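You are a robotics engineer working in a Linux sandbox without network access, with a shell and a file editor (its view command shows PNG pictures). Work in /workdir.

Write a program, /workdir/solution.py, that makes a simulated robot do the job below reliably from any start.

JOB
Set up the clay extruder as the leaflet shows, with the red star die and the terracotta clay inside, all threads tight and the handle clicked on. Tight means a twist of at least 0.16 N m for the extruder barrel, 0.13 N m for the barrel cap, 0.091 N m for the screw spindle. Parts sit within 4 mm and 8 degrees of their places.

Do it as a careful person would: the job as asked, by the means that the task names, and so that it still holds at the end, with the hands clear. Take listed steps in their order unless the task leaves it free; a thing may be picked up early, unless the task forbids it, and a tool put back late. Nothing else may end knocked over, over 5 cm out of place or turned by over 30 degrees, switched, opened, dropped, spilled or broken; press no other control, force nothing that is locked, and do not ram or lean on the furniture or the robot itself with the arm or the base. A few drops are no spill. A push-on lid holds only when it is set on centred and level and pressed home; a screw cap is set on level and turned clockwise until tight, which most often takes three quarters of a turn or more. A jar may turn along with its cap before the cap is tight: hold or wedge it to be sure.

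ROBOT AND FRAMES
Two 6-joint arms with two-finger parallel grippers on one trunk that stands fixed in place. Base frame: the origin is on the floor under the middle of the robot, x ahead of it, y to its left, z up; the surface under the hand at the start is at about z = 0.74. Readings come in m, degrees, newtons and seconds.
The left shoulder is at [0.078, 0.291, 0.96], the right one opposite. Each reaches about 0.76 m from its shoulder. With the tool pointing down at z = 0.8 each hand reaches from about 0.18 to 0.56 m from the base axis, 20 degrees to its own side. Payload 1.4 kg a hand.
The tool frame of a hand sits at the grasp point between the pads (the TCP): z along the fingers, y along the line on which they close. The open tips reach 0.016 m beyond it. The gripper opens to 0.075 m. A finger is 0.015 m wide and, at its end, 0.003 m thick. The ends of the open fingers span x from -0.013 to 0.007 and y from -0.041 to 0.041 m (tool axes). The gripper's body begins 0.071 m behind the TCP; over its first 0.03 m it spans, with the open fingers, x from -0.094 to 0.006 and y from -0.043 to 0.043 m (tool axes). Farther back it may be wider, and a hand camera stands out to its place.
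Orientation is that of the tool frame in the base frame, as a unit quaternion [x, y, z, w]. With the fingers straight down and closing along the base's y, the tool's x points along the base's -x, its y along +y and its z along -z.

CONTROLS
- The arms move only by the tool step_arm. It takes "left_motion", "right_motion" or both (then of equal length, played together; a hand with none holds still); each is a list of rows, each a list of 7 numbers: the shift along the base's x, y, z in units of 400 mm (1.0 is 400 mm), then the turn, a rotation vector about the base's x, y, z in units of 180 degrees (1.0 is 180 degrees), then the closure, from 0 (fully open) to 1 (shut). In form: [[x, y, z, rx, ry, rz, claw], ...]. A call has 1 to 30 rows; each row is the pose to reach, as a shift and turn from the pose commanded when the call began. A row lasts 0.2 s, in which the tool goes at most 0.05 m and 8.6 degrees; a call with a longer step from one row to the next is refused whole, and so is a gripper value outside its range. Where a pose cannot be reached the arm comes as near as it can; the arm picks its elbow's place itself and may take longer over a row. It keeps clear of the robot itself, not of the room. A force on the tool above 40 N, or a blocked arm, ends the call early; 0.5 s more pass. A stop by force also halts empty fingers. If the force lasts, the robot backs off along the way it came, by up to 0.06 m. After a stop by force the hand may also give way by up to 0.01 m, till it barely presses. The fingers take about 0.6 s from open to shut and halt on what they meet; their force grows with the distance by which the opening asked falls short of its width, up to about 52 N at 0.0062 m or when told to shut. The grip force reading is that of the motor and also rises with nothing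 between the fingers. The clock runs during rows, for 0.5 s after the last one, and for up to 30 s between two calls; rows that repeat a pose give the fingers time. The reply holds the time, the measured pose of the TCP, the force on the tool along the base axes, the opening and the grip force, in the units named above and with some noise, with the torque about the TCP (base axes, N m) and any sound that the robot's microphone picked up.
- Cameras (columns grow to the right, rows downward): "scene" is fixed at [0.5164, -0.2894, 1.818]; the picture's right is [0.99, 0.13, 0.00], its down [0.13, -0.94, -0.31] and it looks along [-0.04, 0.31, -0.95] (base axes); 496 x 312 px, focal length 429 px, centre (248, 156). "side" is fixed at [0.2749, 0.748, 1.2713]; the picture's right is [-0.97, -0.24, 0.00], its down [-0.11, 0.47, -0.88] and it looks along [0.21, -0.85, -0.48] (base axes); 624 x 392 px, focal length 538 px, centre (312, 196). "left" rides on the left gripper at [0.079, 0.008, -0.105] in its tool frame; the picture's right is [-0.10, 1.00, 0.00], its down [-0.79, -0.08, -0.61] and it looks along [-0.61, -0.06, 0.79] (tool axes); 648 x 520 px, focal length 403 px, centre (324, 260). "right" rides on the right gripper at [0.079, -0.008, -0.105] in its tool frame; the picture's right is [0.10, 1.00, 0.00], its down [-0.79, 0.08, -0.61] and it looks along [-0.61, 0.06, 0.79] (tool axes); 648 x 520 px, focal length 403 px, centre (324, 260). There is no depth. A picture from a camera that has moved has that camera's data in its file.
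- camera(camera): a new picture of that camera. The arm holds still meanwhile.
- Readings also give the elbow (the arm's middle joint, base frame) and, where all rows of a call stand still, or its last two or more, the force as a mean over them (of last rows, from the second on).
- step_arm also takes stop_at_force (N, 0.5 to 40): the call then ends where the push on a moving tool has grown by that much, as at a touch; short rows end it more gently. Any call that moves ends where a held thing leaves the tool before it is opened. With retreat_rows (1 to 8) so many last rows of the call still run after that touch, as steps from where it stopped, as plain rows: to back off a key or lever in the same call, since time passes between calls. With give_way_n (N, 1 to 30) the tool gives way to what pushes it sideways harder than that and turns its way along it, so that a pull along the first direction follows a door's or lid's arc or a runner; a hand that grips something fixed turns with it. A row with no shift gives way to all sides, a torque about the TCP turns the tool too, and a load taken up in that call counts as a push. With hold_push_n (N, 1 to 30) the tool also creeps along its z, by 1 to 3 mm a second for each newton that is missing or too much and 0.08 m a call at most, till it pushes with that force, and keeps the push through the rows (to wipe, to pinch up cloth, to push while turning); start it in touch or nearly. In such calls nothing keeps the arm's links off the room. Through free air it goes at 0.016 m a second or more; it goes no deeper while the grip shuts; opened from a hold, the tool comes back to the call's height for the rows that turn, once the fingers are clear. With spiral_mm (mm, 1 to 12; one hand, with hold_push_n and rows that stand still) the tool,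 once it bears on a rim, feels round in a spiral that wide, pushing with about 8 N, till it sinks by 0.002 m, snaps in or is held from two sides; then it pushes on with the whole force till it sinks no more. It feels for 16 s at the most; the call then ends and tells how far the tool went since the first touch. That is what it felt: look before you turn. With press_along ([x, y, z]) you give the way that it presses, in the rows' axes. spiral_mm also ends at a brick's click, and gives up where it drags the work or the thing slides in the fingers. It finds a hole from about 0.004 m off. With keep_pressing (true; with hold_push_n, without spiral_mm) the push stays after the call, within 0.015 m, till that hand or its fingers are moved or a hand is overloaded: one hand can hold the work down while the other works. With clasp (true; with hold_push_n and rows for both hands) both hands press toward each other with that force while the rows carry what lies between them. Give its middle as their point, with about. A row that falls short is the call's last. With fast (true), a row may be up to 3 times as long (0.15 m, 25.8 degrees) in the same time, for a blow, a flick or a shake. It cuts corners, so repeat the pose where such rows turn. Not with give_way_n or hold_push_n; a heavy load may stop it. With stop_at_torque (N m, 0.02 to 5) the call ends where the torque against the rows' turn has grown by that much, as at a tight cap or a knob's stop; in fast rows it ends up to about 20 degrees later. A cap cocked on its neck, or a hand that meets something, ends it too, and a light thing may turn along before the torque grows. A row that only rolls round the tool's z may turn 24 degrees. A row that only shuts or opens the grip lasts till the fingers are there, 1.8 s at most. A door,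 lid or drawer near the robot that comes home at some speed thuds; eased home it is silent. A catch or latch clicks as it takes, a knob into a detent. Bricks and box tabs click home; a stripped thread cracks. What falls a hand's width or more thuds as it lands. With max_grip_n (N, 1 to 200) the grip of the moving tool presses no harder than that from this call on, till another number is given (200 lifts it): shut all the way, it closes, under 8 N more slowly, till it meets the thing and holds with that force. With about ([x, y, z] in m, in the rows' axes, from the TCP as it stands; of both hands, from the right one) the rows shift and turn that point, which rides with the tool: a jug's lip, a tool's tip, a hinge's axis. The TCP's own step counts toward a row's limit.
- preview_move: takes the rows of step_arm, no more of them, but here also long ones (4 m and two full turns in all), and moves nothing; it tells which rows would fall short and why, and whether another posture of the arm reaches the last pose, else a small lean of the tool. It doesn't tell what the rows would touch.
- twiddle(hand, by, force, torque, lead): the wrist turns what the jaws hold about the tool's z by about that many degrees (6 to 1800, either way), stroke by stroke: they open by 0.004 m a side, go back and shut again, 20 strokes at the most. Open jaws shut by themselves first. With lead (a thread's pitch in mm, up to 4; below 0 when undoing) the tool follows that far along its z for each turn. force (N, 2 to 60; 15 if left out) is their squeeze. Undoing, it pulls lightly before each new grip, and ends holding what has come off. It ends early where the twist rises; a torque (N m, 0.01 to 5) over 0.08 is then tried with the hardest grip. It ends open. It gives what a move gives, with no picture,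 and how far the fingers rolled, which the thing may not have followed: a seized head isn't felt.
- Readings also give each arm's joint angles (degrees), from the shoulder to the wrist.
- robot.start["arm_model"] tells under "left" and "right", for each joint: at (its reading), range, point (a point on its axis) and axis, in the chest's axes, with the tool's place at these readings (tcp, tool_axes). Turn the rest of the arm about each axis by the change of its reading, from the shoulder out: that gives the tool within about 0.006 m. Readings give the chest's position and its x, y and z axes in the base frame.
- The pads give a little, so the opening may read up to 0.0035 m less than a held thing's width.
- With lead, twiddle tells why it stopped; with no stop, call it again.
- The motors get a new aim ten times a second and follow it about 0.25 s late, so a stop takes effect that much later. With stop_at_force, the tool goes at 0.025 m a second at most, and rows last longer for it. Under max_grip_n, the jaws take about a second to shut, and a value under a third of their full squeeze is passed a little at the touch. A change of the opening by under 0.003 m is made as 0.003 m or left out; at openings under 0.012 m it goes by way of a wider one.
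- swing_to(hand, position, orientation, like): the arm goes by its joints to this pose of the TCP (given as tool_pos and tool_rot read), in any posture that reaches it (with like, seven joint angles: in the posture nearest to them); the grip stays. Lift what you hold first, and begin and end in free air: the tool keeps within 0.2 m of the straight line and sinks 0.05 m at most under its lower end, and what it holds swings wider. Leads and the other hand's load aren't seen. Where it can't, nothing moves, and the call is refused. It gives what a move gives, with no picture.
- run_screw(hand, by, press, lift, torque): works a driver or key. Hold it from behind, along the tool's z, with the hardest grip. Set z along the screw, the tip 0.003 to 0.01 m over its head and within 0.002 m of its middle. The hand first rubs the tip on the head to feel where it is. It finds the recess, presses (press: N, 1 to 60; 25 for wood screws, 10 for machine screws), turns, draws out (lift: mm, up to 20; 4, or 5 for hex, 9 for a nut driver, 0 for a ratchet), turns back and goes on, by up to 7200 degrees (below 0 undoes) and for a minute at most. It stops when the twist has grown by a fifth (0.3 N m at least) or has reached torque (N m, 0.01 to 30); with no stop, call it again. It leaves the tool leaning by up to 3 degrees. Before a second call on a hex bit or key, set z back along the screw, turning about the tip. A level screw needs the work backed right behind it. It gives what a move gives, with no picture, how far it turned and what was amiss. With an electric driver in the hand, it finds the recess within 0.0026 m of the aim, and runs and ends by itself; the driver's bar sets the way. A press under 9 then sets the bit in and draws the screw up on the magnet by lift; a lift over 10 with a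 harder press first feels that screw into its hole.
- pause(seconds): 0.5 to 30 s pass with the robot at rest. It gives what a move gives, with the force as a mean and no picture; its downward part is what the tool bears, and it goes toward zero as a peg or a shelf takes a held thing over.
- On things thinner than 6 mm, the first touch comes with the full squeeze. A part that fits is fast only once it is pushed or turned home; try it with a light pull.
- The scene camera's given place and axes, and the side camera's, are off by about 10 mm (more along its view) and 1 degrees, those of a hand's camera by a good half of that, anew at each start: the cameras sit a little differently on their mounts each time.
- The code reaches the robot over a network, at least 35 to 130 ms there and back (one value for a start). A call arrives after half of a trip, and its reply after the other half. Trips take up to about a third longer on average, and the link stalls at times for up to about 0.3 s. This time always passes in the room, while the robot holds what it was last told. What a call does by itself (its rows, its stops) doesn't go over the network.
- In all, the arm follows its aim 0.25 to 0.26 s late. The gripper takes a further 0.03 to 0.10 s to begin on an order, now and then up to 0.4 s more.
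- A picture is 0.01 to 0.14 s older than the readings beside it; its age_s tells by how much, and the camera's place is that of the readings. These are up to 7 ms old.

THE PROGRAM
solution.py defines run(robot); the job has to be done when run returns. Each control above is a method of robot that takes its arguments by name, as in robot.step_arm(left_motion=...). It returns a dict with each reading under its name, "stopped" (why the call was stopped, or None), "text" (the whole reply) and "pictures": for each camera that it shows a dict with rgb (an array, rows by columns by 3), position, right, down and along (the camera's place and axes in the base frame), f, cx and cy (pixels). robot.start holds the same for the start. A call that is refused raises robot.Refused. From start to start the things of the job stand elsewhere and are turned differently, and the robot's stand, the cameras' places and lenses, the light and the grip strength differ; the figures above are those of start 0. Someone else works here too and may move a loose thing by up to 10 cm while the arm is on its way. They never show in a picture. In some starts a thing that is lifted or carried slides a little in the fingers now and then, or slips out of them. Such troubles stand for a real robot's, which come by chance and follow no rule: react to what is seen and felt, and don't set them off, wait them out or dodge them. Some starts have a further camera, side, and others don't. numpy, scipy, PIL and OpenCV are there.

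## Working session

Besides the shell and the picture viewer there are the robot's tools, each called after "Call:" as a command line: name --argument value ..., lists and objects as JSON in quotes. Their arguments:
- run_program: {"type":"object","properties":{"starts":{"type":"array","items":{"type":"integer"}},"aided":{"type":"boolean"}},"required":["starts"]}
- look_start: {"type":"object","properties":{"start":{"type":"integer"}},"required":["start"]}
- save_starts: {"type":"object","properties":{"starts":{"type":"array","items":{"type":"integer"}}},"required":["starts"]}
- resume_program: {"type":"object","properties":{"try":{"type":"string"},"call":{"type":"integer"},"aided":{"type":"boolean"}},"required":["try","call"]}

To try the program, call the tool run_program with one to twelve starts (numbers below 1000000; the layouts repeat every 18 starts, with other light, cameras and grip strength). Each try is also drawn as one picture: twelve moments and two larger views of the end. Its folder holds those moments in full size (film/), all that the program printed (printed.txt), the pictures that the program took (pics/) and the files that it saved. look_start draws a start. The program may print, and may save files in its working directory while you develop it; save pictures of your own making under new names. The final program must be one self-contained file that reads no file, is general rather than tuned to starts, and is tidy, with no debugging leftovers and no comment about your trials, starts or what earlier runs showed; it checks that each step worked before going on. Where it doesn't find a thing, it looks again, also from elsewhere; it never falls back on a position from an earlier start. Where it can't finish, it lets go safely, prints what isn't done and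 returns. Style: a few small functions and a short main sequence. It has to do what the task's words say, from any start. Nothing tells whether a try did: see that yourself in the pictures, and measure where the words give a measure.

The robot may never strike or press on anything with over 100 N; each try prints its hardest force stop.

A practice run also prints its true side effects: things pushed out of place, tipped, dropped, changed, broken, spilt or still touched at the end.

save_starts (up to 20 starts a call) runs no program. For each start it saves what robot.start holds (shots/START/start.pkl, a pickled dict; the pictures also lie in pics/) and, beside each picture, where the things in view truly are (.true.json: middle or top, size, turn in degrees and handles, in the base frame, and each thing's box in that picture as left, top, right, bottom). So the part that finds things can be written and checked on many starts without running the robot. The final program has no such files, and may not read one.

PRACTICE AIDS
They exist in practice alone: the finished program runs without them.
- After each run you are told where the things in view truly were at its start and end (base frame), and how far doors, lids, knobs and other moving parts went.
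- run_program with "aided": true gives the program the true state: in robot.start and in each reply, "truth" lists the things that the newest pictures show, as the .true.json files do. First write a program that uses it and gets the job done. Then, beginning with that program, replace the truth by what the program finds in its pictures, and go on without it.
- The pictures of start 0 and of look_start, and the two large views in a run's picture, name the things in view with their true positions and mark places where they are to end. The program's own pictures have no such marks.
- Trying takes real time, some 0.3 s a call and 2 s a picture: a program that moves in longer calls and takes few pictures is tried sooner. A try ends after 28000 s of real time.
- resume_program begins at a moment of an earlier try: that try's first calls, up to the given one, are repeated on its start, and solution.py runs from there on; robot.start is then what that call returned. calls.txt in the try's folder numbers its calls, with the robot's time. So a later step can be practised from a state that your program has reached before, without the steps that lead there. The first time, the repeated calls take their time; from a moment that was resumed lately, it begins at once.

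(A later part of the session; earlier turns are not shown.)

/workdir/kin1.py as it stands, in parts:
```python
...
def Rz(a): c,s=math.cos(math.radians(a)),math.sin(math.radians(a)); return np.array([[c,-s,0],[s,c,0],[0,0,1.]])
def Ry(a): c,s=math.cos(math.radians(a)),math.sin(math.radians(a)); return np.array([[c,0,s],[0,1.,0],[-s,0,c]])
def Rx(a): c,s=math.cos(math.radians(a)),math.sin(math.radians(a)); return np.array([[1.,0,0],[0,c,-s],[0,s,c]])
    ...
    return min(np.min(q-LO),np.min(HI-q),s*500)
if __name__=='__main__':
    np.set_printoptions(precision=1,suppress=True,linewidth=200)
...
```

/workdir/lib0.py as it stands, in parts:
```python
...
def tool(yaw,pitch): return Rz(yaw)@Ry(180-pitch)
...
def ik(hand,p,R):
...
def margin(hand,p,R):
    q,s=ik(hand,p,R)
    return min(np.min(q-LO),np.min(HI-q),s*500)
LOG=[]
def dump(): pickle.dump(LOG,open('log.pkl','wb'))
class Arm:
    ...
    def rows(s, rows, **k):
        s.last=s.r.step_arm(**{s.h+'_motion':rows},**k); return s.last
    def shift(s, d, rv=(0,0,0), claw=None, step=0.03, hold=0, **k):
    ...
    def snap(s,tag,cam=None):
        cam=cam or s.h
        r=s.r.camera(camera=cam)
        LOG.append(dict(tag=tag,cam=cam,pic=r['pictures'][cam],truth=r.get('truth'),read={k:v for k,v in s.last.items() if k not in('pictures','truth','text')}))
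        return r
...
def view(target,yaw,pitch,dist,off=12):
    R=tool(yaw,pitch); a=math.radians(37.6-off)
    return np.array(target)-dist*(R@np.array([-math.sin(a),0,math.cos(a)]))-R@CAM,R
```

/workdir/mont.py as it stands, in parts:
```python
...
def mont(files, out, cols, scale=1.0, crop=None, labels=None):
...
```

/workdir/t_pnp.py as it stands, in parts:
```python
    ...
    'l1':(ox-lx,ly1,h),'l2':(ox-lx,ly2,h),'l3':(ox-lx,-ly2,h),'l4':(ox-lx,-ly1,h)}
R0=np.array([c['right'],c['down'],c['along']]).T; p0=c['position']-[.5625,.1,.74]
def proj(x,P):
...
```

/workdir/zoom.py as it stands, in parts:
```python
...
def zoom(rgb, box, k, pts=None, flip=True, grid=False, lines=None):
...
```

```bash
cd /workdir; cat > vis0.py <<'E'
import numpy as np, cv2, math
from scipy.spatial import ConvexHull
from scipy.spatial.transform import Rotation as Rot
from scipy.optimize import least_squares
def pose(R=np.eye(3),p=(0,0,0)):
    T=np.eye(4); T[:3,:3]=R; T[:3,3]=p; return T
def delta(x): return pose(Rot.from_rotvec(x[3:6]).as_matrix(),x[:3])
def tf(T,P): return np.asarray(P)@T[:3,:3].T+T[:3,3]
inv=np.linalg.inv
class Solid:
    def __init__(s,V):
        h=ConvexHull(np.asarray(V,float)/1000); s.V=h.points[h.vertices]; s.E=np.unique(np.round(h.equations,6),axis=0)
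    def hides(s,eye,P,grow=0.):
        d=(P-eye)@s.E[:,:3].T; o=-(s.E[:,:3]@eye+s.E[:,3]-grow)
        t=o/np.where(np.abs(d)<1e-12,1e-12,d)
        a=np.where(d<0,t,0).max(1); b=np.where(d>=0,t,9).min(1)
        return (a<b)&(a<1)
def lathe(*prof,n=48):
    a=np.arange(n)*2*np.pi/n
    return Solid([(r*math.cos(t),r*math.sin(t),z) for r,z in prof for t in a])
def box(lo,hi,e=0.):
    lo=np.array(lo,float);hi=np.array(hi,float); V=[]
    for s in np.ndindex(2,2,2):
        s=np.array(s); c=np.where(s,hi,lo)
        for k in range(3):
            v=c-(2*s-1)*e; v[k]=c[k]; V.append(v)
    return Solid(V)
class View:
    def __init__(s,pic):
        s.rgb=pic['rgb']; s.f=pic['f']; s.c=np.array([pic['cx']-.5,pic['cy']-.5])
        U,_,Vt=np.linalg.svd(np.array([pic['right'],pic['down'],pic['along']]).T)
        s.T=pose(U@Vt,pic['position'])
        lg=np.log(cv2.GaussianBlur(s.rgb.astype(np.float32),(0,0),.7)+12)
        s.lg=lg
        a=lg[...,1]-lg[...,0]; b=lg[...,1]-lg[...,2]
        m=(a>.12)&(b>.05)&(a<.4)&(b<.4)
        s.a0,s.b0=np.median(a[m]),np.median(b[m])
        s.a=a-s.a0; s.b=b-s.b0
        s.off=np.clip(np.hypot(s.a,s.b)/.2,0,1)
        g=cv2.GaussianBlur(s.rgb.astype(np.float32),(0,0),.7)
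        s.feat=np.dstack([g.mean(2)/150,a*1.5,b*1.5]).astype(np.float32)
    def proj(s,Q): return Q[...,:2]/Q[...,2:]*s.f+s.c
def outline(view,M,solids,block=(),step=3.):
    """sample points (object frame) and image normals; M object->camera"""
    eye=inv(M)[:3,3]; Ps=[];Ns=[];Is=[]
    for i,S in enumerate(solids):
        Q=tf(M,S.V)
        if Q[:,2].min()<.01: continue
        uv=view.proj(Q); h=cv2.convexHull(uv.astype(np.float32),returnPoints=False)[:,0]
        h2=np.roll(h,-1); e=uv[h2]-uv[h]; l=np.linalg.norm(e,axis=1); cs=np.r_[0,np.cumsum(l)]
        s=np.arange(step/2,cs[-1],step); k=np.searchsorted(cs,s)-1; t=((s-cs[k])/l[k])[:,None]
        P=S.V[h[k]]*(1-t)+S.V[h2[k]]*t; N=np.c_[e[k,1],-e[k,0]]/l[k,None]
        ok=np.ones(len(P),bool)
        near=P+(eye-P)/np.linalg.norm(eye-P,axis=1,keepdims=True)*.002
        for j,O in enumerate(solids):
            if j!=i: ok&=~O.hides(eye,near,.0004)
        for B,O in block:
            A=inv(B)@M; ok&=~O.hides(tf(A,eye),tf(A,near),.002)
        u=view.proj(tf(M,P)); ok&=(u>4).all(1)&(u<np.array(view.rgb.shape[1::-1])-5).all(1)
        Ps.append(P[ok]);Ns.append(N[ok]);Is.append(np.full(ok.sum(),i))
    return np.vstack(Ps),np.vstack(Ns),np.concatenate(Is)
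def samp(im,uv):
    uv=uv.astype(np.float32); return cv2.remap(im,uv[...,0],uv[...,1],cv2.INTER_LINEAR,borderMode=cv2.BORDER_REPLICATE)
def edges(view,uv,N,reach):
    s=np.arange(-2*reach-1,2*reach+1.01,.5); Tn=N[:,::-1]*[1,-1]
    pr=sum(samp(view.feat,uv[:,None]+s[None,:,None]*N[:,None]+k*Tn[:,None]) for k in(-1,0,1))/3
    g=np.linalg.norm(pr[:,2:]-pr[:,:-2],axis=2); s=s[1:-1]
    pk=(g[:,1:-1]>=g[:,:-2])&(g[:,1:-1]>g[:,2:])
    sc=np.minimum(g[:,1:-1],.1)*pk*np.exp(-.5*(s[1:-1]/reach)**2)
    k=sc.argmax(1)+1; i=np.arange(len(k)); a,b,c=g[i,k-1],g[i,k],g[i,k+1]
    d=s[k]+.25*(a-c)/np.minimum(a-2*b+c,-1e-6)
    return d,np.clip((b-.015)/.05,0,1)*(sc.max(1)>0)
def slide(view,uv,N,r=60):
    im=cv2.GaussianBlur(view.off,(0,0),2); g=np.arange(-r,r+1,2.)
    D=np.stack(np.meshgrid(g,g),-1).reshape(-1,1,2)
    sc=(samp(im,uv+D-3*N)-samp(im,uv+D+3*N)).mean(1)
    return D[sc.argmax(),0],sc.max()
E
cat > t_stand.py <<'E'
from vis0 import *; from zoom import zoom; from mont import mont; import pickle,sys
def stand(g):
    h,e,x0,x1,by,bh,bt,nr,ox,ne=g
    return [box((-52.5-ox,-65,0),(52.5-ox,65,h),e), box((x0,-by,bt),(x1,by,bh),.5), lathe((nr,bh),(nr,66-ne),(nr-ne,66)),box((-18,26,h),(27,32,bt)),box((-18,-32,h),(27,-26,bt))]
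G0=[13,1,-28.5,28.5,32,52,46,16.7,-2.5,1]
def track(v,M,S,coarse=True,use=3):
    if coarse:
        P,N,I=outline(v,M,S,step=6); D,sc=slide(v,v.proj(tf(M,P)),N)
        M=delta([0,0,0,-D[1]/v.f,D[0]/v.f,0])@M
    for reach in (6,4,3,2,1.5,1):
        P,N,I=outline(v,M,S); P,N=P[I<use],N[I<use]; uv=v.proj(tf(M,P)); d,w=edges(v,uv,N,reach); q=uv+d[:,None]*N
        f=lambda x: np.r_[((v.proj(tf(M@delta(x),P))-q)*N).sum(1)*w, x*[20,20,20,3,3,3]]
        r=least_squares(f,np.zeros(6),loss='cauchy',f_scale=reach/3,x_scale=[.001]*3+[.01]*3,max_nfev=8); M=M@delta(r.x)
    res=((v.proj(tf(M,P))-q)*N).sum(1)
    return M,res,w,P,q,N,I[I<use]
if __name__=='__main__':
    out=[];ims=[]
    for st in (0,2,9):
        L=pickle.load(open(f'runs/004_start{st}/log.pkl','rb'))
        c={0:(.51,.05),2:(.51,.25),9:(.56,.1)}[st]; W=pose(p=(*c,.74))
        for i,l in enumerate(L[1:]):
            v=View(l['pic']); M,res,w,P,q,N,I=track(v,inv(v.T)@W,stand(G0))
            out.append(dict(st=st,i=i+1,cam=l['cam'],M=M,W=W,T=v.T,read=l['read'],inl=np.mean((np.abs(res)<1)&(w>.3))))
            if i in(0,1,23): 
                u=v.proj(tf(M,P)); m=u.mean(0); ims.append(zoom(v.rgb,(m[0]-140,m[1]-110,m[0]+140,m[1]+110),2,[(u,(255,0,0)),(q[w>.3],(0,0,255))]))
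        print(st,np.round([o['inl'] for o in out if o['st']==st],2))
    pickle.dump(out,open('stand_fits.pkl','wb')); mont(ims,'v/a.png',3)
E
time python3 t_stand.py
```

```text
0 [0.7  0.91 0.72 0.73 0.8  0.81 0.7  0.8  0.8  0.68 0.75 0.82 0.82 0.79
 0.68 0.8  0.76 0.79 0.69 0.77 0.81 0.68 0.81 0.75 0.77 0.75 0.7  0.71
 0.79 0.81 0.84 0.82]
2 [0.75 0.72 0.82 0.78 0.75 0.76 0.79 0.77 0.76 0.79 0.81 0.82 0.72 0.66
 0.73 0.85 0.69 0.67 0.72 0.71 0.7  0.84 0.58 0.72 0.77 0.76 0.71 0.78
 0.78 0.44 0.83 0.77]
9 [0.79 0.81 0.81 0.97 0.74 0.8  0.95 0.8  0.74 0.79 0.7  0.81 0.8  0.76
 0.71 0.78 0.77 0.86 0.8  0.83 0.84 0.71 0.75 0.76 0.7  0.81 0.82 0.74
 0.61 0.76 0.7  0.8 ]
real	0m22.990s
user	0m21.264s
sys	0m2.626s
```

View /workdir/v/a.png

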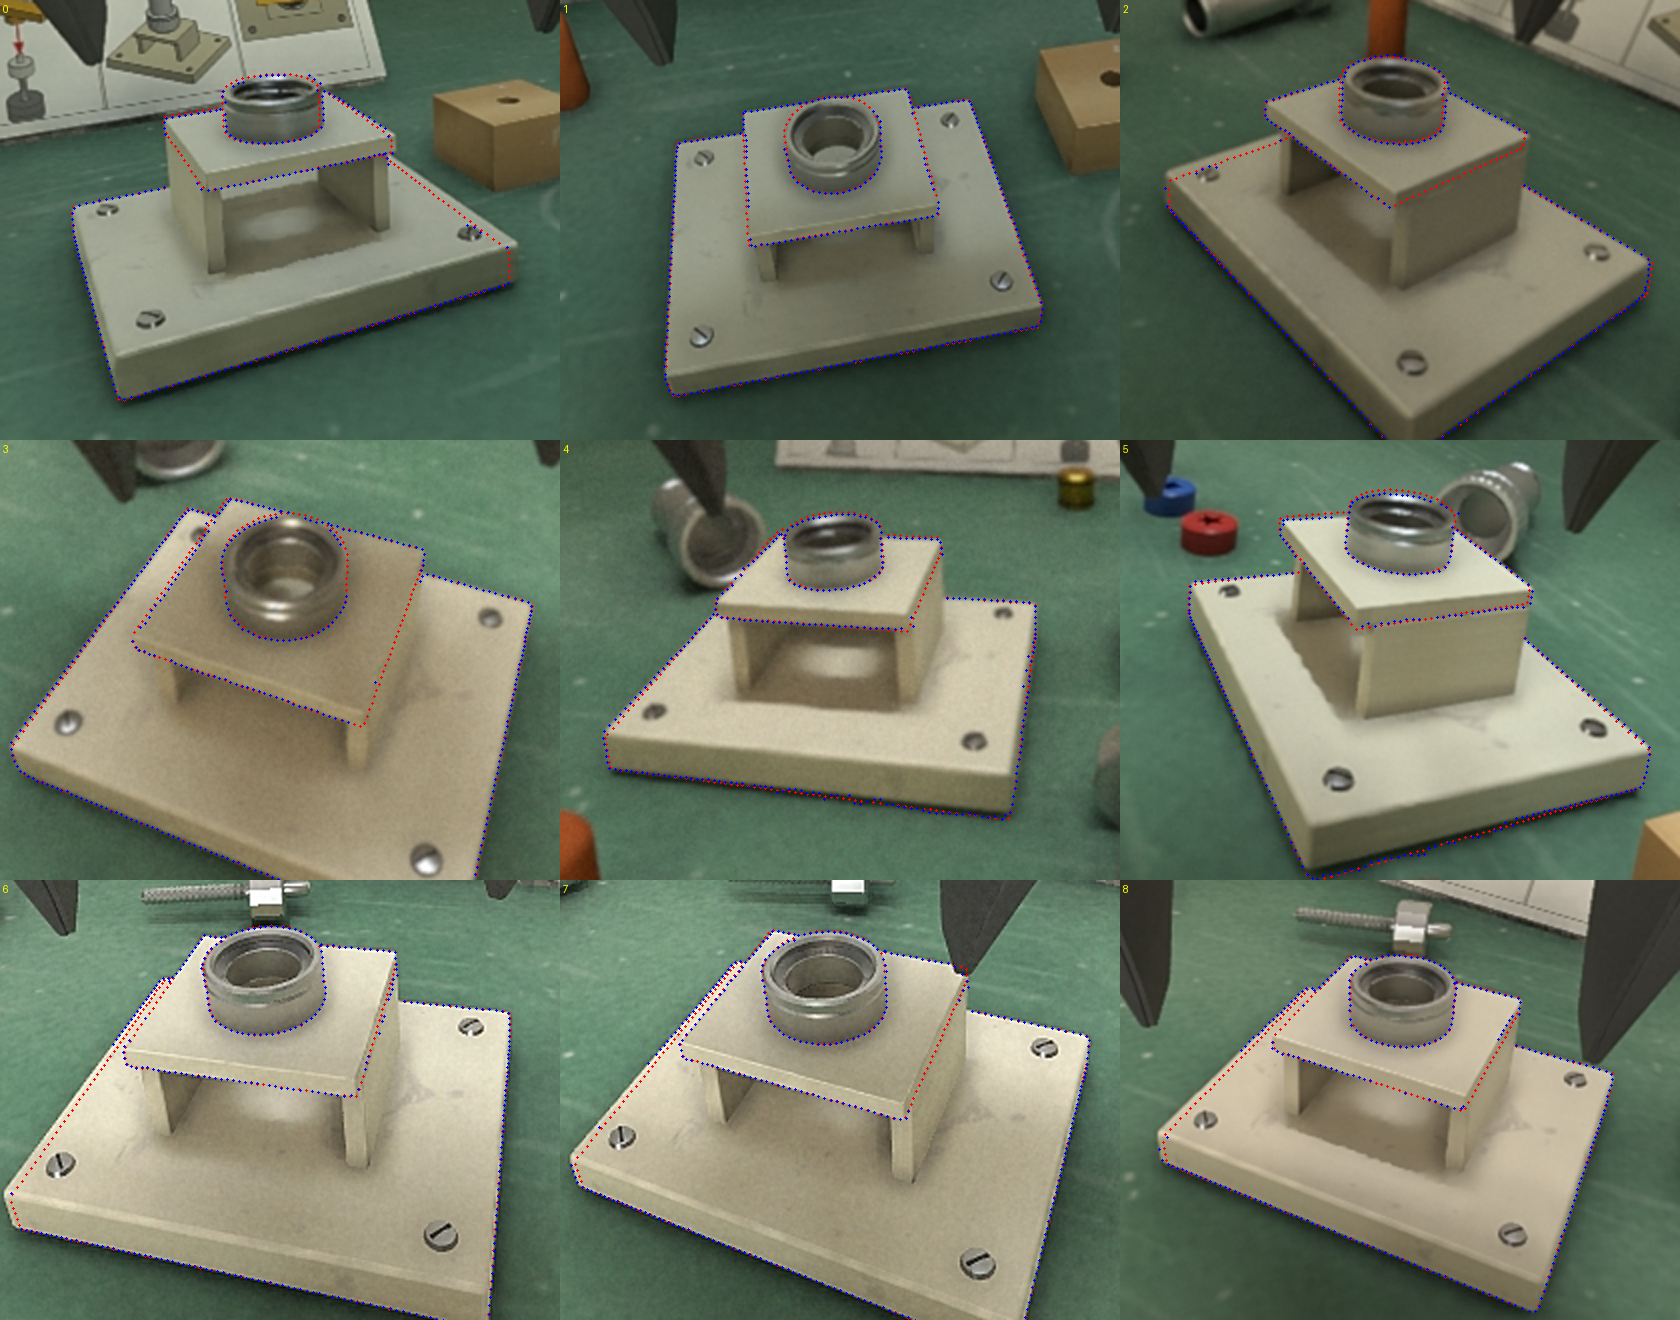

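```bash
cd /workdir; cat > t_geo.py <<'E'
from vis0 import *; from zoom import zoom; from mont import mont; import pickle,sys
import t_stand
from scipy.sparse import lil_matrix
names='h,e,x0,x1,by,bh,bt,nr,px0,px1,ne,nz,df'.split(',')
def stand(g):
    h,e,x0,x1,by,bh,bt,nr,px0,px1,ne,nz,df=g
    return [box((px0,-65,0),(px1,65,h),e), box((x0,-by,bt),(x1,by,bh),.5), lathe((nr,bh),(nr,nz-ne),(nr-ne,nz)),box((-18,26,h),(27,32,bt)),box((-18,-32,h),(27,-26,bt))]
g=np.array([13,1,-28.5,28.5,32,52,46,16.7,-50,50,1,66,0.])
F=pickle.load(open('stand_fits.pkl','rb'))
LL={st:pickle.load(open(f'runs/004_start{st}/log.pkl','rb')) for st in (0,2,9)}
sel=[o for o in F if o['st']!=2][::2]
V=[View(LL[o['st']][o['i']]['pic']) for o in sel]
for it in range(4):
    S=stand(g); D=[]
    for o,v in zip(sel,V):
        v.f=403.1+g[-1]
        M,res,w,P,q,N,I=t_stand.track(v,o['M'],S,coarse=False); o['M']=M; D.append((v,M,w,q,N,I))
    def resid(S,df,d,x):
        v,M,w,q,N,I=d; v.f=403.1+df; r=np.zeros(len(w))
        for i in range(3): r[I==i]=(v.proj(tf(M@delta(x),S[i].V))@N[I==i].T).max(0)
        return (r-(q*N).sum(1))*w
    xs=np.zeros((len(D),6))
    for gn in range(4):
        S=stand(g); Sg=[stand(g+.05*e) for e in np.eye(len(g))]
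        H=np.diag([.3]*(len(g)-1)+[0.01]); b=np.zeros(len(g)); keep=[]; allr=[]
        for d,x in zip(D,xs):
            r=resid(S,g[-1],d,x); W=1/np.sqrt(1+(r/.5)**2); allr.append(r[d[2]>.5])
            Jg=np.array([(resid(Sg[k],g[-1]+.05*(k==len(g)-1),d,x)-r)/.05 for k in range(len(g))]).T*W[:,None]
            Jx=np.array([(resid(S,g[-1],d,x+1e-5*e)-r)/1e-5 for e in np.eye(6)]).T*W[:,None]
            Pi=np.linalg.pinv(Jx); A=Jg-Jx@Pi@Jg; rr=r*W; H+=A.T@A; b+=A.T@rr; keep.append((Pi,Jg,rr))
        dg=-np.linalg.solve(H,b); g=g+dg
        for k,(Pi,Jg,rr) in enumerate(keep): xs[k]-=Pi@(rr+Jg@dg)
    for o,x in zip(sel,xs): o['M']=o['M']@delta(x)
    print(dict(zip(names,np.round(g,2).tolist())),np.median(np.abs(np.concatenate(allr))))
E
time python3 t_geo.py
```

```text
{'h': 12.82, 'e': 0.56, 'x0': -28.27, 'x1': 29.15, 'by': 31.83, 'bh': 51.09, 'bt': 44.96, 'nr': 16.73, 'px0': -49.92, 'px1': 49.43, 'ne': 0.54, 'nz': 64.76, 'df': 2.57} 0.2045554091673054
{'h': 12.64, 'e': -0.04, 'x0': -28.34, 'x1': 29.49, 'by': 31.94, 'bh': 50.26, 'bt': 44.11, 'nr': 16.75, 'px0': -50.08, 'px1': 48.52, 'ne': 0.48, 'nz': 63.95, 'df': 0.36} 0.1780520136082373
{'h': 10.87, 'e': -1.04, 'x0': -28.83, 'x1': 29.91, 'by': 32.54, 'bh': 49.54, 'bt': 43.29, 'nr': 17.02, 'px0': -50.13, 'px1': 47.33, 'ne': 0.5, 'nz': 63.47, 'df': -1.27} 0.1519301666812396
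{'h': 10.74, 'e': -1.27, 'x0': -28.88, 'x1': 30.18, 'by': 32.76, 'bh': 49.51, 'bt': 43.13, 'nr': 17.09, 'px0': -50.09, 'px1': 46.96, 'ne': 0.38, 'nz': 63.42, 'df': 0.88} 0.13138776685953601
real	0m18.808s
user	0m19.154s
sys	0m3.465s
```

```bash
cd /workdir; sed -i 's/g=np.array(\[13,1,-28.5,28.5,32,52,46,16.7,-50,50,1,66,0.\])/g=np.array([12.5,.7,-28.3,29.5,32,50,44,16.7,-50,47.5,.5,63.5,0.])/; s/H=np.diag(\[.3\]\*(len(g)-1)+\[0.01\])/H=np.diag([.3,1e6]+[.3]*(len(g)-3)+[0.01])/' t_geo.py
cat >> t_geo.py <<'E'
ims=[]
for k in (0,3,7,17,20,28):
    v=V[k]; M,res,w,P,q,N,I=t_stand.track(v,sel[k]['M'],stand(g),coarse=False)
    u=v.proj(tf(M,P)); m=u.mean(0); ims.append(zoom(v.rgb,(m[0]-130,m[1]-105,m[0]+130,m[1]+105),2.5,[(u,(255,0,0))]))
mont(ims,'v/a.png',3)
E
python3 t_geo.py
```

```text
{'h': 13.7, 'e': 0.7, 'x0': -28.22, 'x1': 29.68, 'by': 32.05, 'bh': 50.24, 'bt': 43.9, 'nr': 16.71, 'px0': -50.3, 'px1': 46.46, 'ne': 0.64, 'nz': 64.11, 'df': -1.17} 0.13316693924178935
{'h': 14.04, 'e': 0.7, 'x0': -28.24, 'x1': 29.73, 'by': 32.14, 'bh': 50.22, 'bt': 43.87, 'nr': 16.74, 'px0': -50.34, 'px1': 46.15, 'ne': 0.65, 'nz': 64.07, 'df': -1.93} 0.1251599103659231
{'h': 14.07, 'e': 0.7, 'x0': -28.23, 'x1': 29.73, 'by': 32.17, 'bh': 50.16, 'bt': 43.78, 'nr': 16.74, 'px0': -50.39, 'px1': 46.12, 'ne': 0.56, 'nz': 63.94, 'df': -2.35} 0.11796600097494547
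{'h': 14.08, 'e': 0.7, 'x0': -28.21, 'x1': 29.82, 'by': 32.14, 'bh': 50.27, 'bt': 43.86, 'nr': 16.75, 'px0': -50.27, 'px1': 46.54, 'ne': 0.56, 'nz': 64.06, 'df': -4.11} 0.13390759676165587
```

View /workdir/v/a.png

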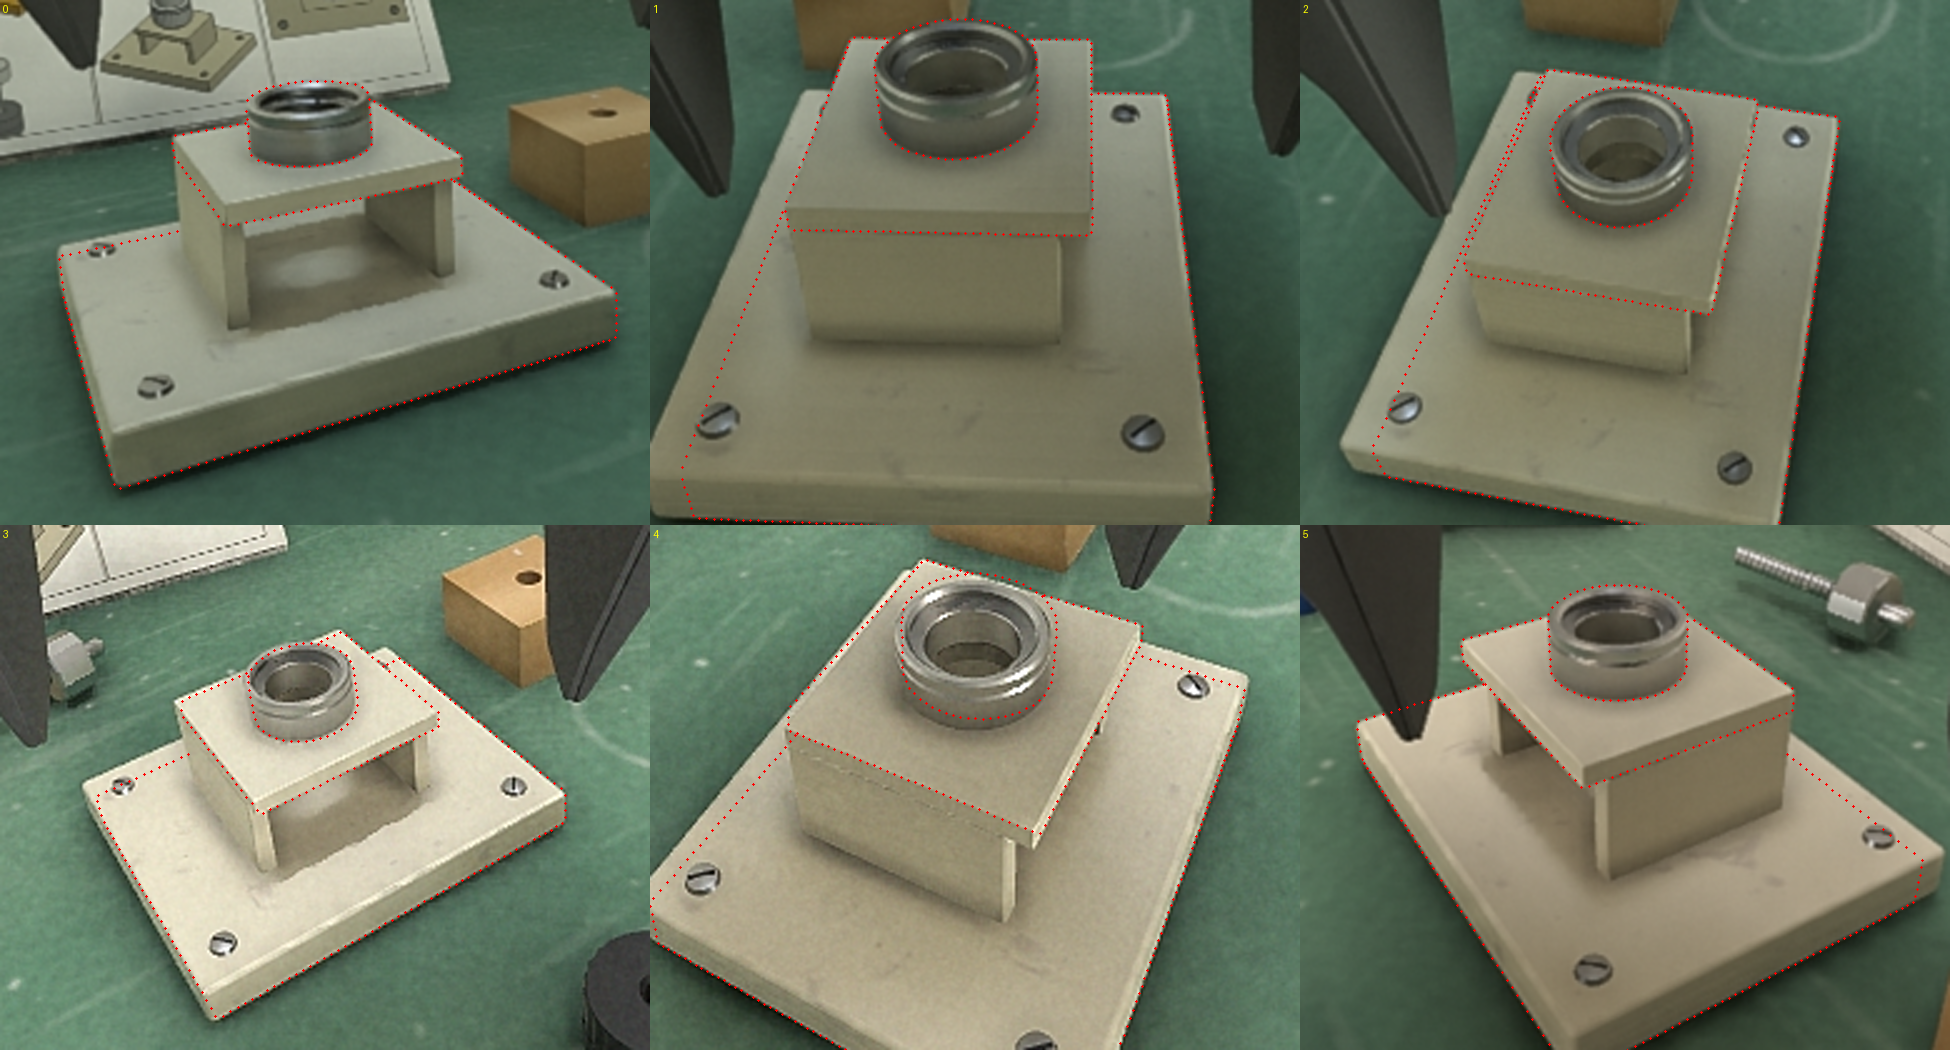

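```bash
cd /workdir; sed -i 's/g=np.array(\[12.5,.7,-28.3,29.5,32,50,44,16.7,-50,47.5,.5,63.5,0.\])/g=np.array([14,.7,-28,30,32,50,44,16.7,-50,55,.5,64,0.])/; s/t_stand.track(v,o\[.M.\],S,coarse=False); o/t_stand.track(v,inv(v.T)@o["W"] if it<2 else o["M"],S,coarse=it<2); o/' t_geo.py; python3 t_geo.py
```

```text
{'h': 14.13, 'e': 0.7, 'x0': -28.22, 'x1': 30.04, 'by': 32.08, 'bh': 50.48, 'bt': 43.99, 'nr': 16.77, 'px0': -50.03, 'px1': 54.99, 'ne': 0.69, 'nz': 64.41, 'df': -0.39} 0.1142991332637564
{'h': 14.18, 'e': 0.7, 'x0': -28.19, 'x1': 30.06, 'by': 32.13, 'bh': 50.45, 'bt': 43.94, 'nr': 16.78, 'px0': -49.98, 'px1': 54.95, 'ne': 0.75, 'nz': 64.45, 'df': -0.79} 0.10589440150233997
{'h': 14.11, 'e': 0.7, 'x0': -28.19, 'x1': 30.06, 'by': 32.13, 'bh': 50.42, 'bt': 43.91, 'nr': 16.78, 'px0': -49.98, 'px1': 54.97, 'ne': 0.67, 'nz': 64.35, 'df': -1.95} 0.10464878527699284
{'h': 14.13, 'e': 0.7, 'x0': -28.19, 'x1': 30.03, 'by': 32.14, 'bh': 50.4, 'bt': 43.88, 'nr': 16.78, 'px0': -50.03, 'px1': 54.83, 'ne': 0.68, 'nz': 64.32, 'df': -2.5} 0.10818204418536936
```

View /workdir/v/a.png

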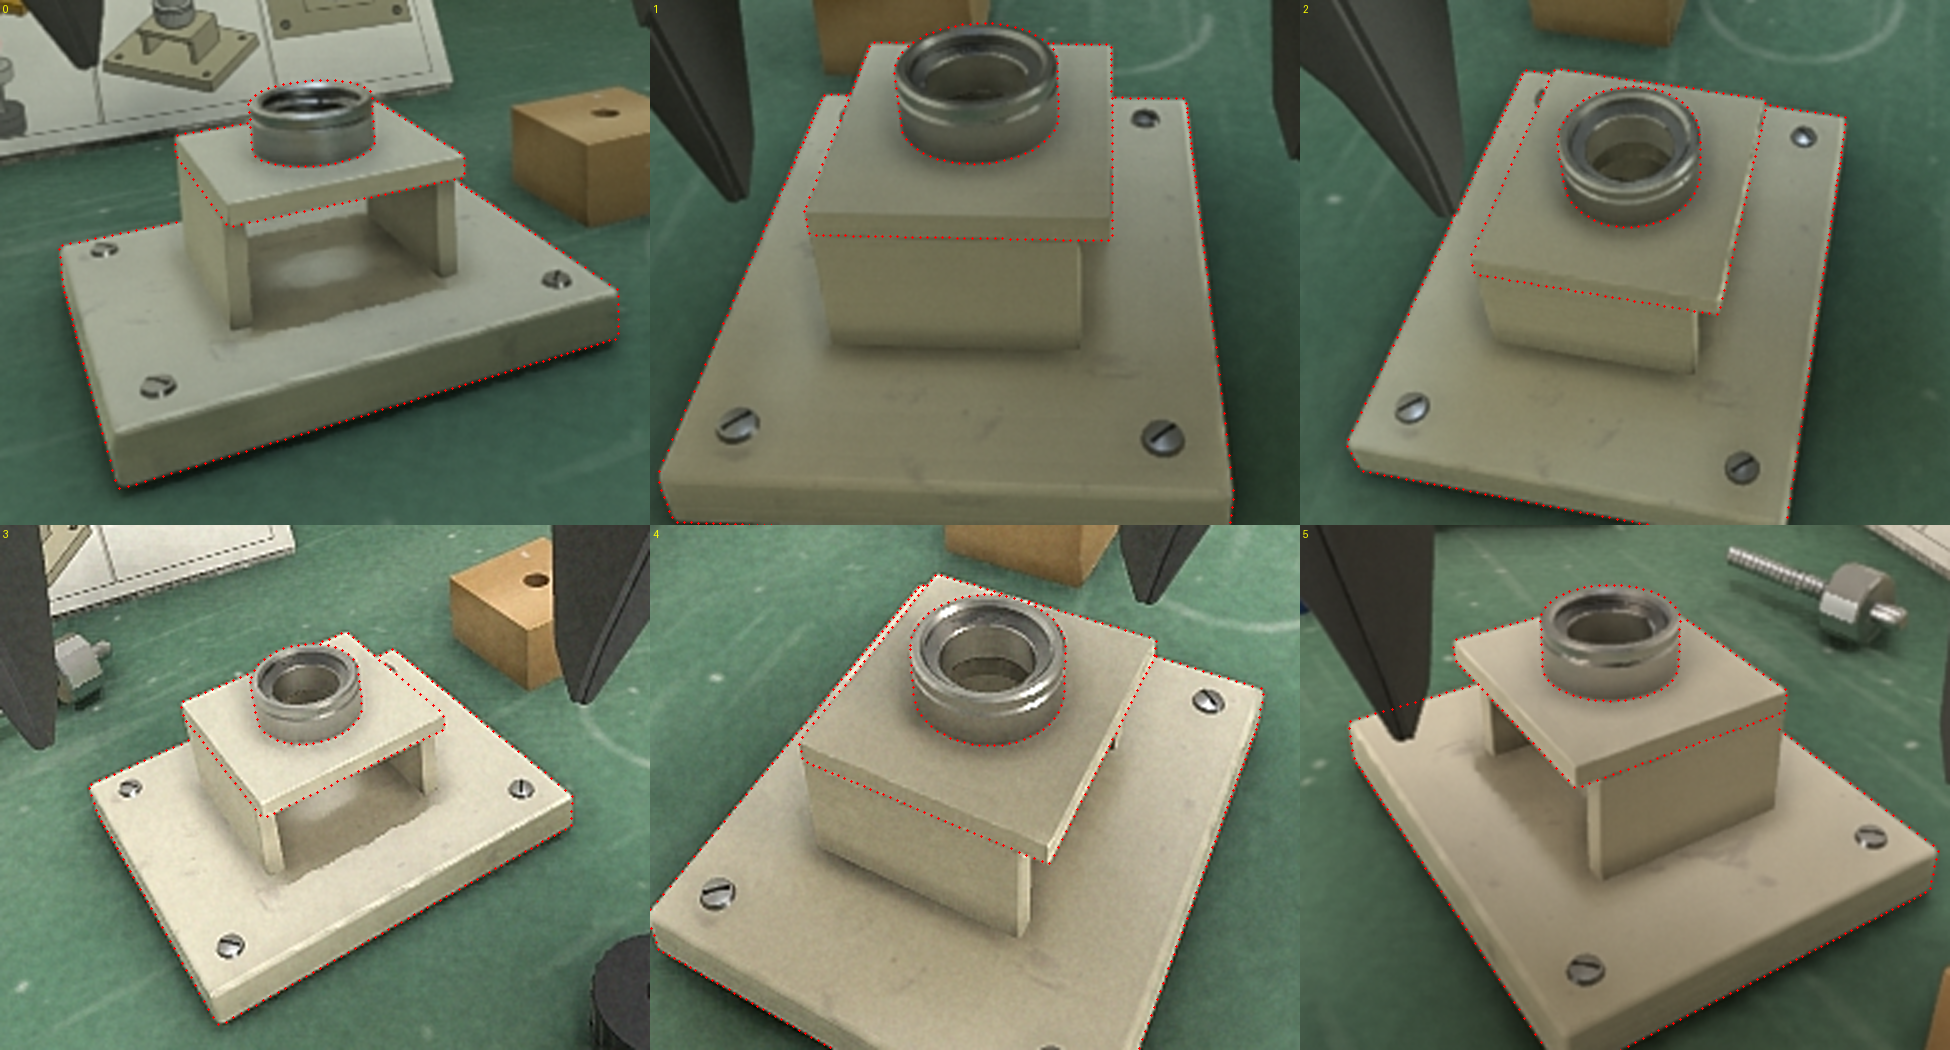

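```bash
cd /workdir; python3 - <<'E'
import re
s=open('t_stand.py').read()
s=s.replace("return [box((-52.5-ox,-65,0),(52.5-ox,65,h),e)","return [box((-50,-65,0),(55,65,h),e)").replace("lathe((nr,bh),(nr,66-ne),(nr-ne,66))","lathe((nr,bh),(nr,64.3-ne),(nr-ne,64.3))")
s=s.replace("G0=[13,1,-28.5,28.5,32,52,46,16.7,-2.5,1]","G0=[14.1,.7,-28.1,30,32.1,50.3,44,16.75,-2.5,.7]")
s=s.replace("v=View(l['pic']); M,res,w,P,q,N,I=track(v,inv(v.T)@W,stand(G0))","v=View(l['pic']); M,res,w,P,q,N,I=track(v,inv(v.T)@W,stand(G0)); M,res,w,P,q,N,I=track(v,M,stand(G0),False)")
s=s.replace("read=l['read'],","read=l['read'],w=w,P=P,q=q,N=N,res=res,")
open('t_stand.py','w').write(s)
E
python3 t_stand.py
cat > t_kin.py <<'E'
from vis0 import *; import pickle
from kin1 import Rx,Ry,Rz,ik
np.set_printoptions(precision=2,suppress=True,linewidth=200)
F=pickle.load(open('stand_fits.pkl','rb'))
def chain(hand,q):
    sg=1 if hand=='left' else -1
    Ts=[pose(Rz(-sg*q[0]),(.06,.3*sg,.96))]
    Ts.append(Ts[-1]@pose(Ry(q[1]),(.02,0,0)))
    Ts.append(Ts[-1]@pose(Ry(q[2]-90),(0,0,.264)))
    Ts.append(Ts[-1]@pose(Ry(q[3]),(.245,0,.06)))
    Ts.append(Ts[-1]@pose(Rz(sg*(q[4]-90)),(.074,0,0)))
    Ts.append(Ts[-1]@pose(Rx(-sg*q[5]),(0,0,0)))
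    Ts.append(Ts[-1]@pose(Ry(90),(.1663,0,-.044)))
    return Ts
def axes(hand):
    sg=1 if hand=='left' else -1
    return np.array([[0,0,-sg],[0,1,0],[0,1,0],[0,1,0],[0,0,sg],[-sg,0,0]],float)
def grav(hand,q):
    Ts=chain(hand,q); ax=axes(hand)
    ms=[(1,1.2,(0,0,.13)),(2,1.0,(.13,0,.05)),(3,.45,(.05,0,.03)),(4,.4,(.04,0,0)),(5,.6,(.09,0,-.01))]
    return np.array([sum((Ts[j][:3,:3]@ax[j])@np.cross(tf(Ts[k],c)-Ts[j][:3,3],[0,0,-9.81*m]) for k,m,c in ms if k>=j) for j in range(6)])
def vec(T): return np.r_[T[:3,3]*1e3,np.degrees(Rot.from_matrix(T[:3,:3]).as_rotvec())]
if __name__=='__main__':
  for st in (0,2,9):
    for h in ('left','right'):
        G=[o for o in F if o['st']==st and o['cam']==h]
        Q=np.array([np.delete(o['read'][h+'_joint angles'],2) for o in G]); 
        dQ=np.sign(np.diff(Q,axis=0,prepend=Q[:1]))
        C=np.mean([inv(chain(h,q)[-1])@o['T'] for q,o in zip(Q,G)],0)
        tau=np.array([grav(h,q) for q in Q])
        ok=[o['inl']>.7 for o in G]
        def res(x,mode):
            out=[]
            for q,t,s,o in zip(Q,tau,dQ,G):
                qq=q+x[:6]
                if mode>=1: qq=qq+x[18:24]*t
                if mode==2: qq=qq+x[24:30]*s
                if mode==3: qq=qq+x[24:30]*np.tanh(t/.1)
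                Tc=chain(h,qq)[-1]@C@delta(x[6:12]*[1e-3,1e-3,1e-3,.01745,.01745,.01745])
                W=o['W']@delta(x[12:18]*[1e-3,1e-3,1e-3,.01745,.01745,.01745])
                out.append(vec(inv(o['M'])@inv(Tc)@W))
            return np.array(out)[ok]
        for mode in (0,1,2,3):
            r=least_squares(lambda x: np.r_[(res(x,mode)*[3,3,3,5,5,5]).ravel(),x[:6]/2,x[6:9]/5,x[9:12]/.6,x[12:18]*10,x[18:]/3],np.zeros(30),loss='soft_l1')
            print(st,h,mode,'rms',res(r.x,mode).std(0),'dq',r.x[:6],'cam',r.x[6:12], 'k',r.x[18:24] if mode else '', r.x[24:30] if mode>1 else '')
E
python3 t_kin.py
```

```text
0 [0.92 0.93 0.88 0.85 0.88 0.86 0.9  0.92 0.93 0.9  0.88 0.95 0.96 0.89
 0.86 0.97 0.89 0.89 0.85 0.93 0.94 0.88 0.93 0.9  0.89 0.86 0.83 0.85
 0.91 0.86 0.95 0.92]
2 [0.87 0.93 0.9  0.97 0.92 0.98 0.87 0.81 0.87 0.89 0.88 0.9  0.8  0.84
 0.82 0.91 0.88 0.77 0.9  0.76 0.79 0.94 0.98 0.97 0.86 0.95 0.96 0.98
 0.96 0.96 0.92 0.95]
9 [0.92 0.92 0.91 0.95 0.95 0.93 0.94 0.95 0.91 0.97 0.84 0.92 0.94 0.92
 0.9  0.9  0.98 0.97 0.95 0.96 0.89 0.9  0.93 0.89 0.9  0.92 0.96 0.48
 0.56 0.9  0.96 0.88]
0 left 0 rms [0.55 0.96 0.61 0.1  0.08 0.11] dq [-0.74 -0.11  0.73 -0.24 -1.77 -0.4 ] cam [-1.31 -3.27  1.43  0.83 -0.43 -0.18] k  
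0 left 1 rms [0.56 0.97 0.51 0.1  0.09 0.1 ] dq [-0.78 -0.53  1.44 -0.2  -1.82 -0.39] cam [-1.38 -4.48  2.38  0.7  -0.42 -0.18] k [-0.    0.02 -0.13  0.28  0.55 -0.1 ] 
0 left 2 rms [0.35 0.38 0.4  0.09 0.08 0.06] dq [-0.86 -0.27  0.89 -0.22 -1.89 -0.25] cam [-1.93 -3.94  1.22  0.77 -0.38 -0.15] k [ 0.    0.03 -0.07  0.3   0.39 -0.04] [-0.12 -0.02  0.03  0.03 -0.02 -0.02]
0 left 3 rms [0.51 0.89 0.53 0.11 0.09 0.1 ] dq [-0.79 -0.18  0.4  -0.12 -1.82 -0.39] cam [-1.44 -4.68  2.62  0.62 -0.42 -0.18] k [-0.    0.03 -0.12  0.37  0.16 -0.1 ] [-0.   -0.41  0.92 -0.02  0.17 -1.03]
0 right 0 rms [0.71 0.51 0.92 0.35 0.13 0.11] dq [-0.24  0.52  0.27 -1.6  -1.46  2.55] cam [ 0.66  4.94 -6.6  -0.01 -0.32 -0.07] k  
0 right 1 rms [0.51 0.61 0.38 0.2  0.2  0.23] dq [ 0.04 -2.83  2.82 -2.   -0.87  2.76] cam [-0.3  -1.75 -0.07 -0.48 -0.13  0.1 ] k [ 0.    0.13 -0.14  0.33  3.34 -0.21] 
0 right 2 rms [0.41 0.56 0.34 0.17 0.21 0.14] dq [ 0.18 -2.88  4.72 -2.09 -0.55  2.81] cam [-0.42 -1.98 -1.84 -0.33 -0.06  0.17] k [-0.    0.12 -0.39 -0.61  2.42 -0.08] [-0.13 -0.16 -0.25 -0.22 -0.13  0.06]
0 right 3 rms [0.48 0.69 0.38 0.2  0.21 0.21] dq [ 0.06 -0.8   0.76 -0.61 -0.84  2.75] cam [-0.18 -2.05 -0.55 -0.39 -0.14  0.09] k [ 0.    0.13 -0.09  0.22  3.76 -0.15] [-0.   -2.02  1.89 -1.51 -0.19 -1.67]
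2 left 0 rms [0.55 0.91 0.92 0.15 0.16 0.14] dq [ 0.15  0.56  0.22 -1.33  0.25 -0.49] cam [  3.25   3.51 -11.12  -0.52  -0.06  -0.1 ] k  
2 left 1 rms [0.37 0.92 0.52 0.13 0.26 0.14] dq [ 0.17 -2.    0.56 -2.12  0.27 -0.53] cam [ 2.95  0.65 -8.75 -0.52 -0.02 -0.06] k [ 0.    0.12  0.22  0.3   0.26 -0.01] 
2 left 2 rms [0.41 0.45 0.37 0.12 0.26 0.12] dq [ 0.1  -1.82 -0.05 -2.17  0.18 -0.57] cam [ 2.95  1.47 -9.62 -0.53 -0.03 -0.06] k [-0.    0.13  0.33  0.17  0.22  0.04] [-0.15 -0.08 -0.05  0.   -0.1  -0.06]
2 left 3 rms [0.36 0.77 0.53 0.14 0.24 0.13] dq [ 0.21 -0.56  0.23 -2.07  0.3  -0.51] cam [ 3.09  0.6  -8.75 -0.57 -0.03 -0.07] k [-0.    0.12  0.15  0.31 -1.17 -0.03] [ 0.   -1.31  0.53  0.08  0.33 -0.28]
2 right 0 rms [1.47 0.56 1.63 0.12 0.21 0.15] dq [-0.64  1.85 -0.73  1.79  1.35 -2.22] cam [ 0.24  7.66 -5.86  0.13  0.1  -0.11] k  
2 right 1 rms [1.35 0.53 0.9  0.12 0.11 0.15] dq [-0.41  4.    0.35  1.89  1.88 -2.05] cam [-0.98  5.43 -5.8  -0.37  0.29  0.08] k [-0.   -0.14 -0.39  1.06  0.79 -0.01] 
2 right 2 rms [0.86 0.49 0.43 0.16 0.27 0.13] dq [-0.62  2.57 -2.24  1.77  1.39 -2.24] cam [ 0.68  3.38 -4.32 -0.22  0.03 -0.18] k [ 0.   -0.06  0.08  1.34  1.66  0.  ] [-0.11 -0.12 -0.04 -0.01 -0.17 -0.13]
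2 right 3 rms [0.99 0.44 1.07 0.14 0.15 0.13] dq [-0.36  1.03  0.36  0.48  1.74 -2.01] cam [-1.69  4.58 -6.67 -0.23  0.19  0.04] k [-0.   -0.12 -0.56  1.23  3.4  -0.03] [ 0.    2.84  0.82  1.13 -0.57 -0.33]
9 left 0 rms [2.25 2.62 3.13 0.21 0.19 0.1 ] dq [ 0.87 -0.66  0.72  0.42  2.91 -2.51] cam [-0.58 -3.85 -1.41 -0.54 -0.07  0.15] k  
9 left 1 rms [1.96 2.58 3.04 0.12 0.24 0.1 ] dq [ 0.84  1.11 -1.85  1.17  2.84 -2.56] cam [-0.61 -2.37 -2.53 -0.49 -0.04  0.17] k [ 0.   -0.07  0.17  0.64 -0.47 -0.32] 
9 left 2 rms [2.09 2.39 2.59 0.13 0.21 0.1 ] dq [ 0.97  1.3  -2.84  1.36  3.06 -2.44] cam [-0.98 -0.24 -4.   -0.36  0.04  0.27] k [ 0.   -0.02  0.24  0.63 -0.54 -0.13] [-0.14 -0.    0.26  0.22 -0.06 -0.07]
9 left 3 rms [1.98 2.5  3.05 0.12 0.25 0.08] dq [ 0.84  0.38 -0.64  0.29  2.84 -2.54] cam [-0.69 -2.15 -2.53 -0.55 -0.02  0.19] k [-0.   -0.07  0.21  0.66 -1.19 -0.19] [ 0.    0.87 -1.54  0.99  0.2  -2.49]
9 right 0 rms [1.4  0.91 1.19 0.05 0.27 0.11] dq [-1.73  1.17  0.16  2.3  -1.19  0.93] cam [ 5.15 -1.05  1.37 -0.07  0.29  0.16] k  
9 right 1 rms [1.14 1.02 0.36 0.14 0.28 0.11] dq [-1.8   2.22  5.71  2.14 -1.3   0.82] cam [ 5.86 -2.25  2.12 -0.1   0.18  0.07] k [-0.   -0.06 -1.16  1.39  0.14  0.07] 
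9 right 2 rms [0.29 0.51 0.16 0.2  0.46 0.12] dq [-1.89  1.94  0.46  1.88 -1.52  0.69] cam [ 6.38 -3.32 -0.59  0.73  0.11  0.01] k [ 0.   -0.04 -0.25  0.84 -1.2   0.02] [-0.07 -0.03  0.07  0.02  0.19 -0.27]
9 right 3 rms [0.49 0.85 0.3  0.21 0.37 0.12] dq [-1.86  0.78  1.16  0.55 -1.45  0.68] cam [ 6.18 -1.74  0.03  0.18  0.08 -0.01] k [-0.   -0.08 -1.03  1.52  2.06  0.1 ] [-0.    1.94  3.43  1.3  -0.59  1.03]
```

```bash
cd /workdir; cat >> lib0.py <<'E'
def pose(R=np.eye(3),p=(0,0,0)):
    T=np.eye(4); T[:3,:3]=R; T[:3,3]=p; return T
E
sed -n '/^def chain/,/^    return Ts/p' t_kin.py >> lib0.py
cat lib0.py > solution.py; cat >> solution.py <<'E'
def run(robot):
    L=Arm(robot,'left'); Rr=Arm(robot,'right')
    def jmove(A,qs,**k):
        T0=chain(A.h,A.qc)[-1]; rows=[]
        for q in qs:
            T=chain(A.h,q)[-1]; rows.append([*((T[:3,3]-T0[:3,3])/.4),*(Rot.from_matrix(T[:3,:3]@T0[:3,:3].T).as_rotvec()/math.pi),A.claw])
        A.rows([[float(x) for x in r] for r in rows],**k); A.qc=qs[-1].copy(); rec(A)
    def rec(A,tag='j'):
        LOG.append(dict(tag=tag,h=A.h,qc=A.qc.copy(),read={k:v for k,v in A.last.items() if k not in('pictures','truth','text')}))
    def swing(A,p,R):
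        A.last=robot.swing_to(hand=A.h,position=[float(x) for x in p],orientation=[float(x) for x in Rot.from_matrix(R).as_quat()]); A.qc=ik(A.h,p,R)[0]; rec(A,'swing')
    for p,R in (([0.5,0.1,0.92],tool(-25,40)),([0.35,0.2,0.82],tool(10,0))):
        swing(L,p,R); print(L.last['text'][:300])
        L.last=robot.pause(seconds=3); rec(L,'pause')
        sg=np.array([1,-1,1,1,-1,1.])
        jmove(L,[L.qc+sg*f for f in (1,2,3,3)])
        L.last=robot.pause(seconds=3); rec(L,'pause')
        for s in (-1,1):
            for i in range(14): jmove(L,[L.qc+s*sg*.25])
        for i in range(6): jmove(L,[L.qc+sg*.06])
        L.last=robot.pause(seconds=10); rec(L,'pause')
        for sp in (.3,1,3):
            for s in (-1,1):
                n=int(round(6/sp)); jmove(L,[L.qc+s*sg*sp*i for i in range(1,n+1)])
                L.last=robot.pause(seconds=1); rec(L,'pause')
    swing(L,[0.42,0.1,0.88],tool(0,0))
    for yaw,pitch,dist,claw in ((90,45,0.22,0),(90,45,.22,1),(60,30,.2,0),(75,55,.4,.6)):
        p,R=view([0.43,0.1,0.91],yaw,pitch,dist,6)
        if dist<.3: p=p-R[:,2]*0.02
        print(margin('right',p,R)); swing(Rr,p,R); L.shift([0,0,0],claw=claw,hold=2); L.snap('finger','right'); L.snap('finger','left')
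    dump()
E
```

```text
(no output)
```

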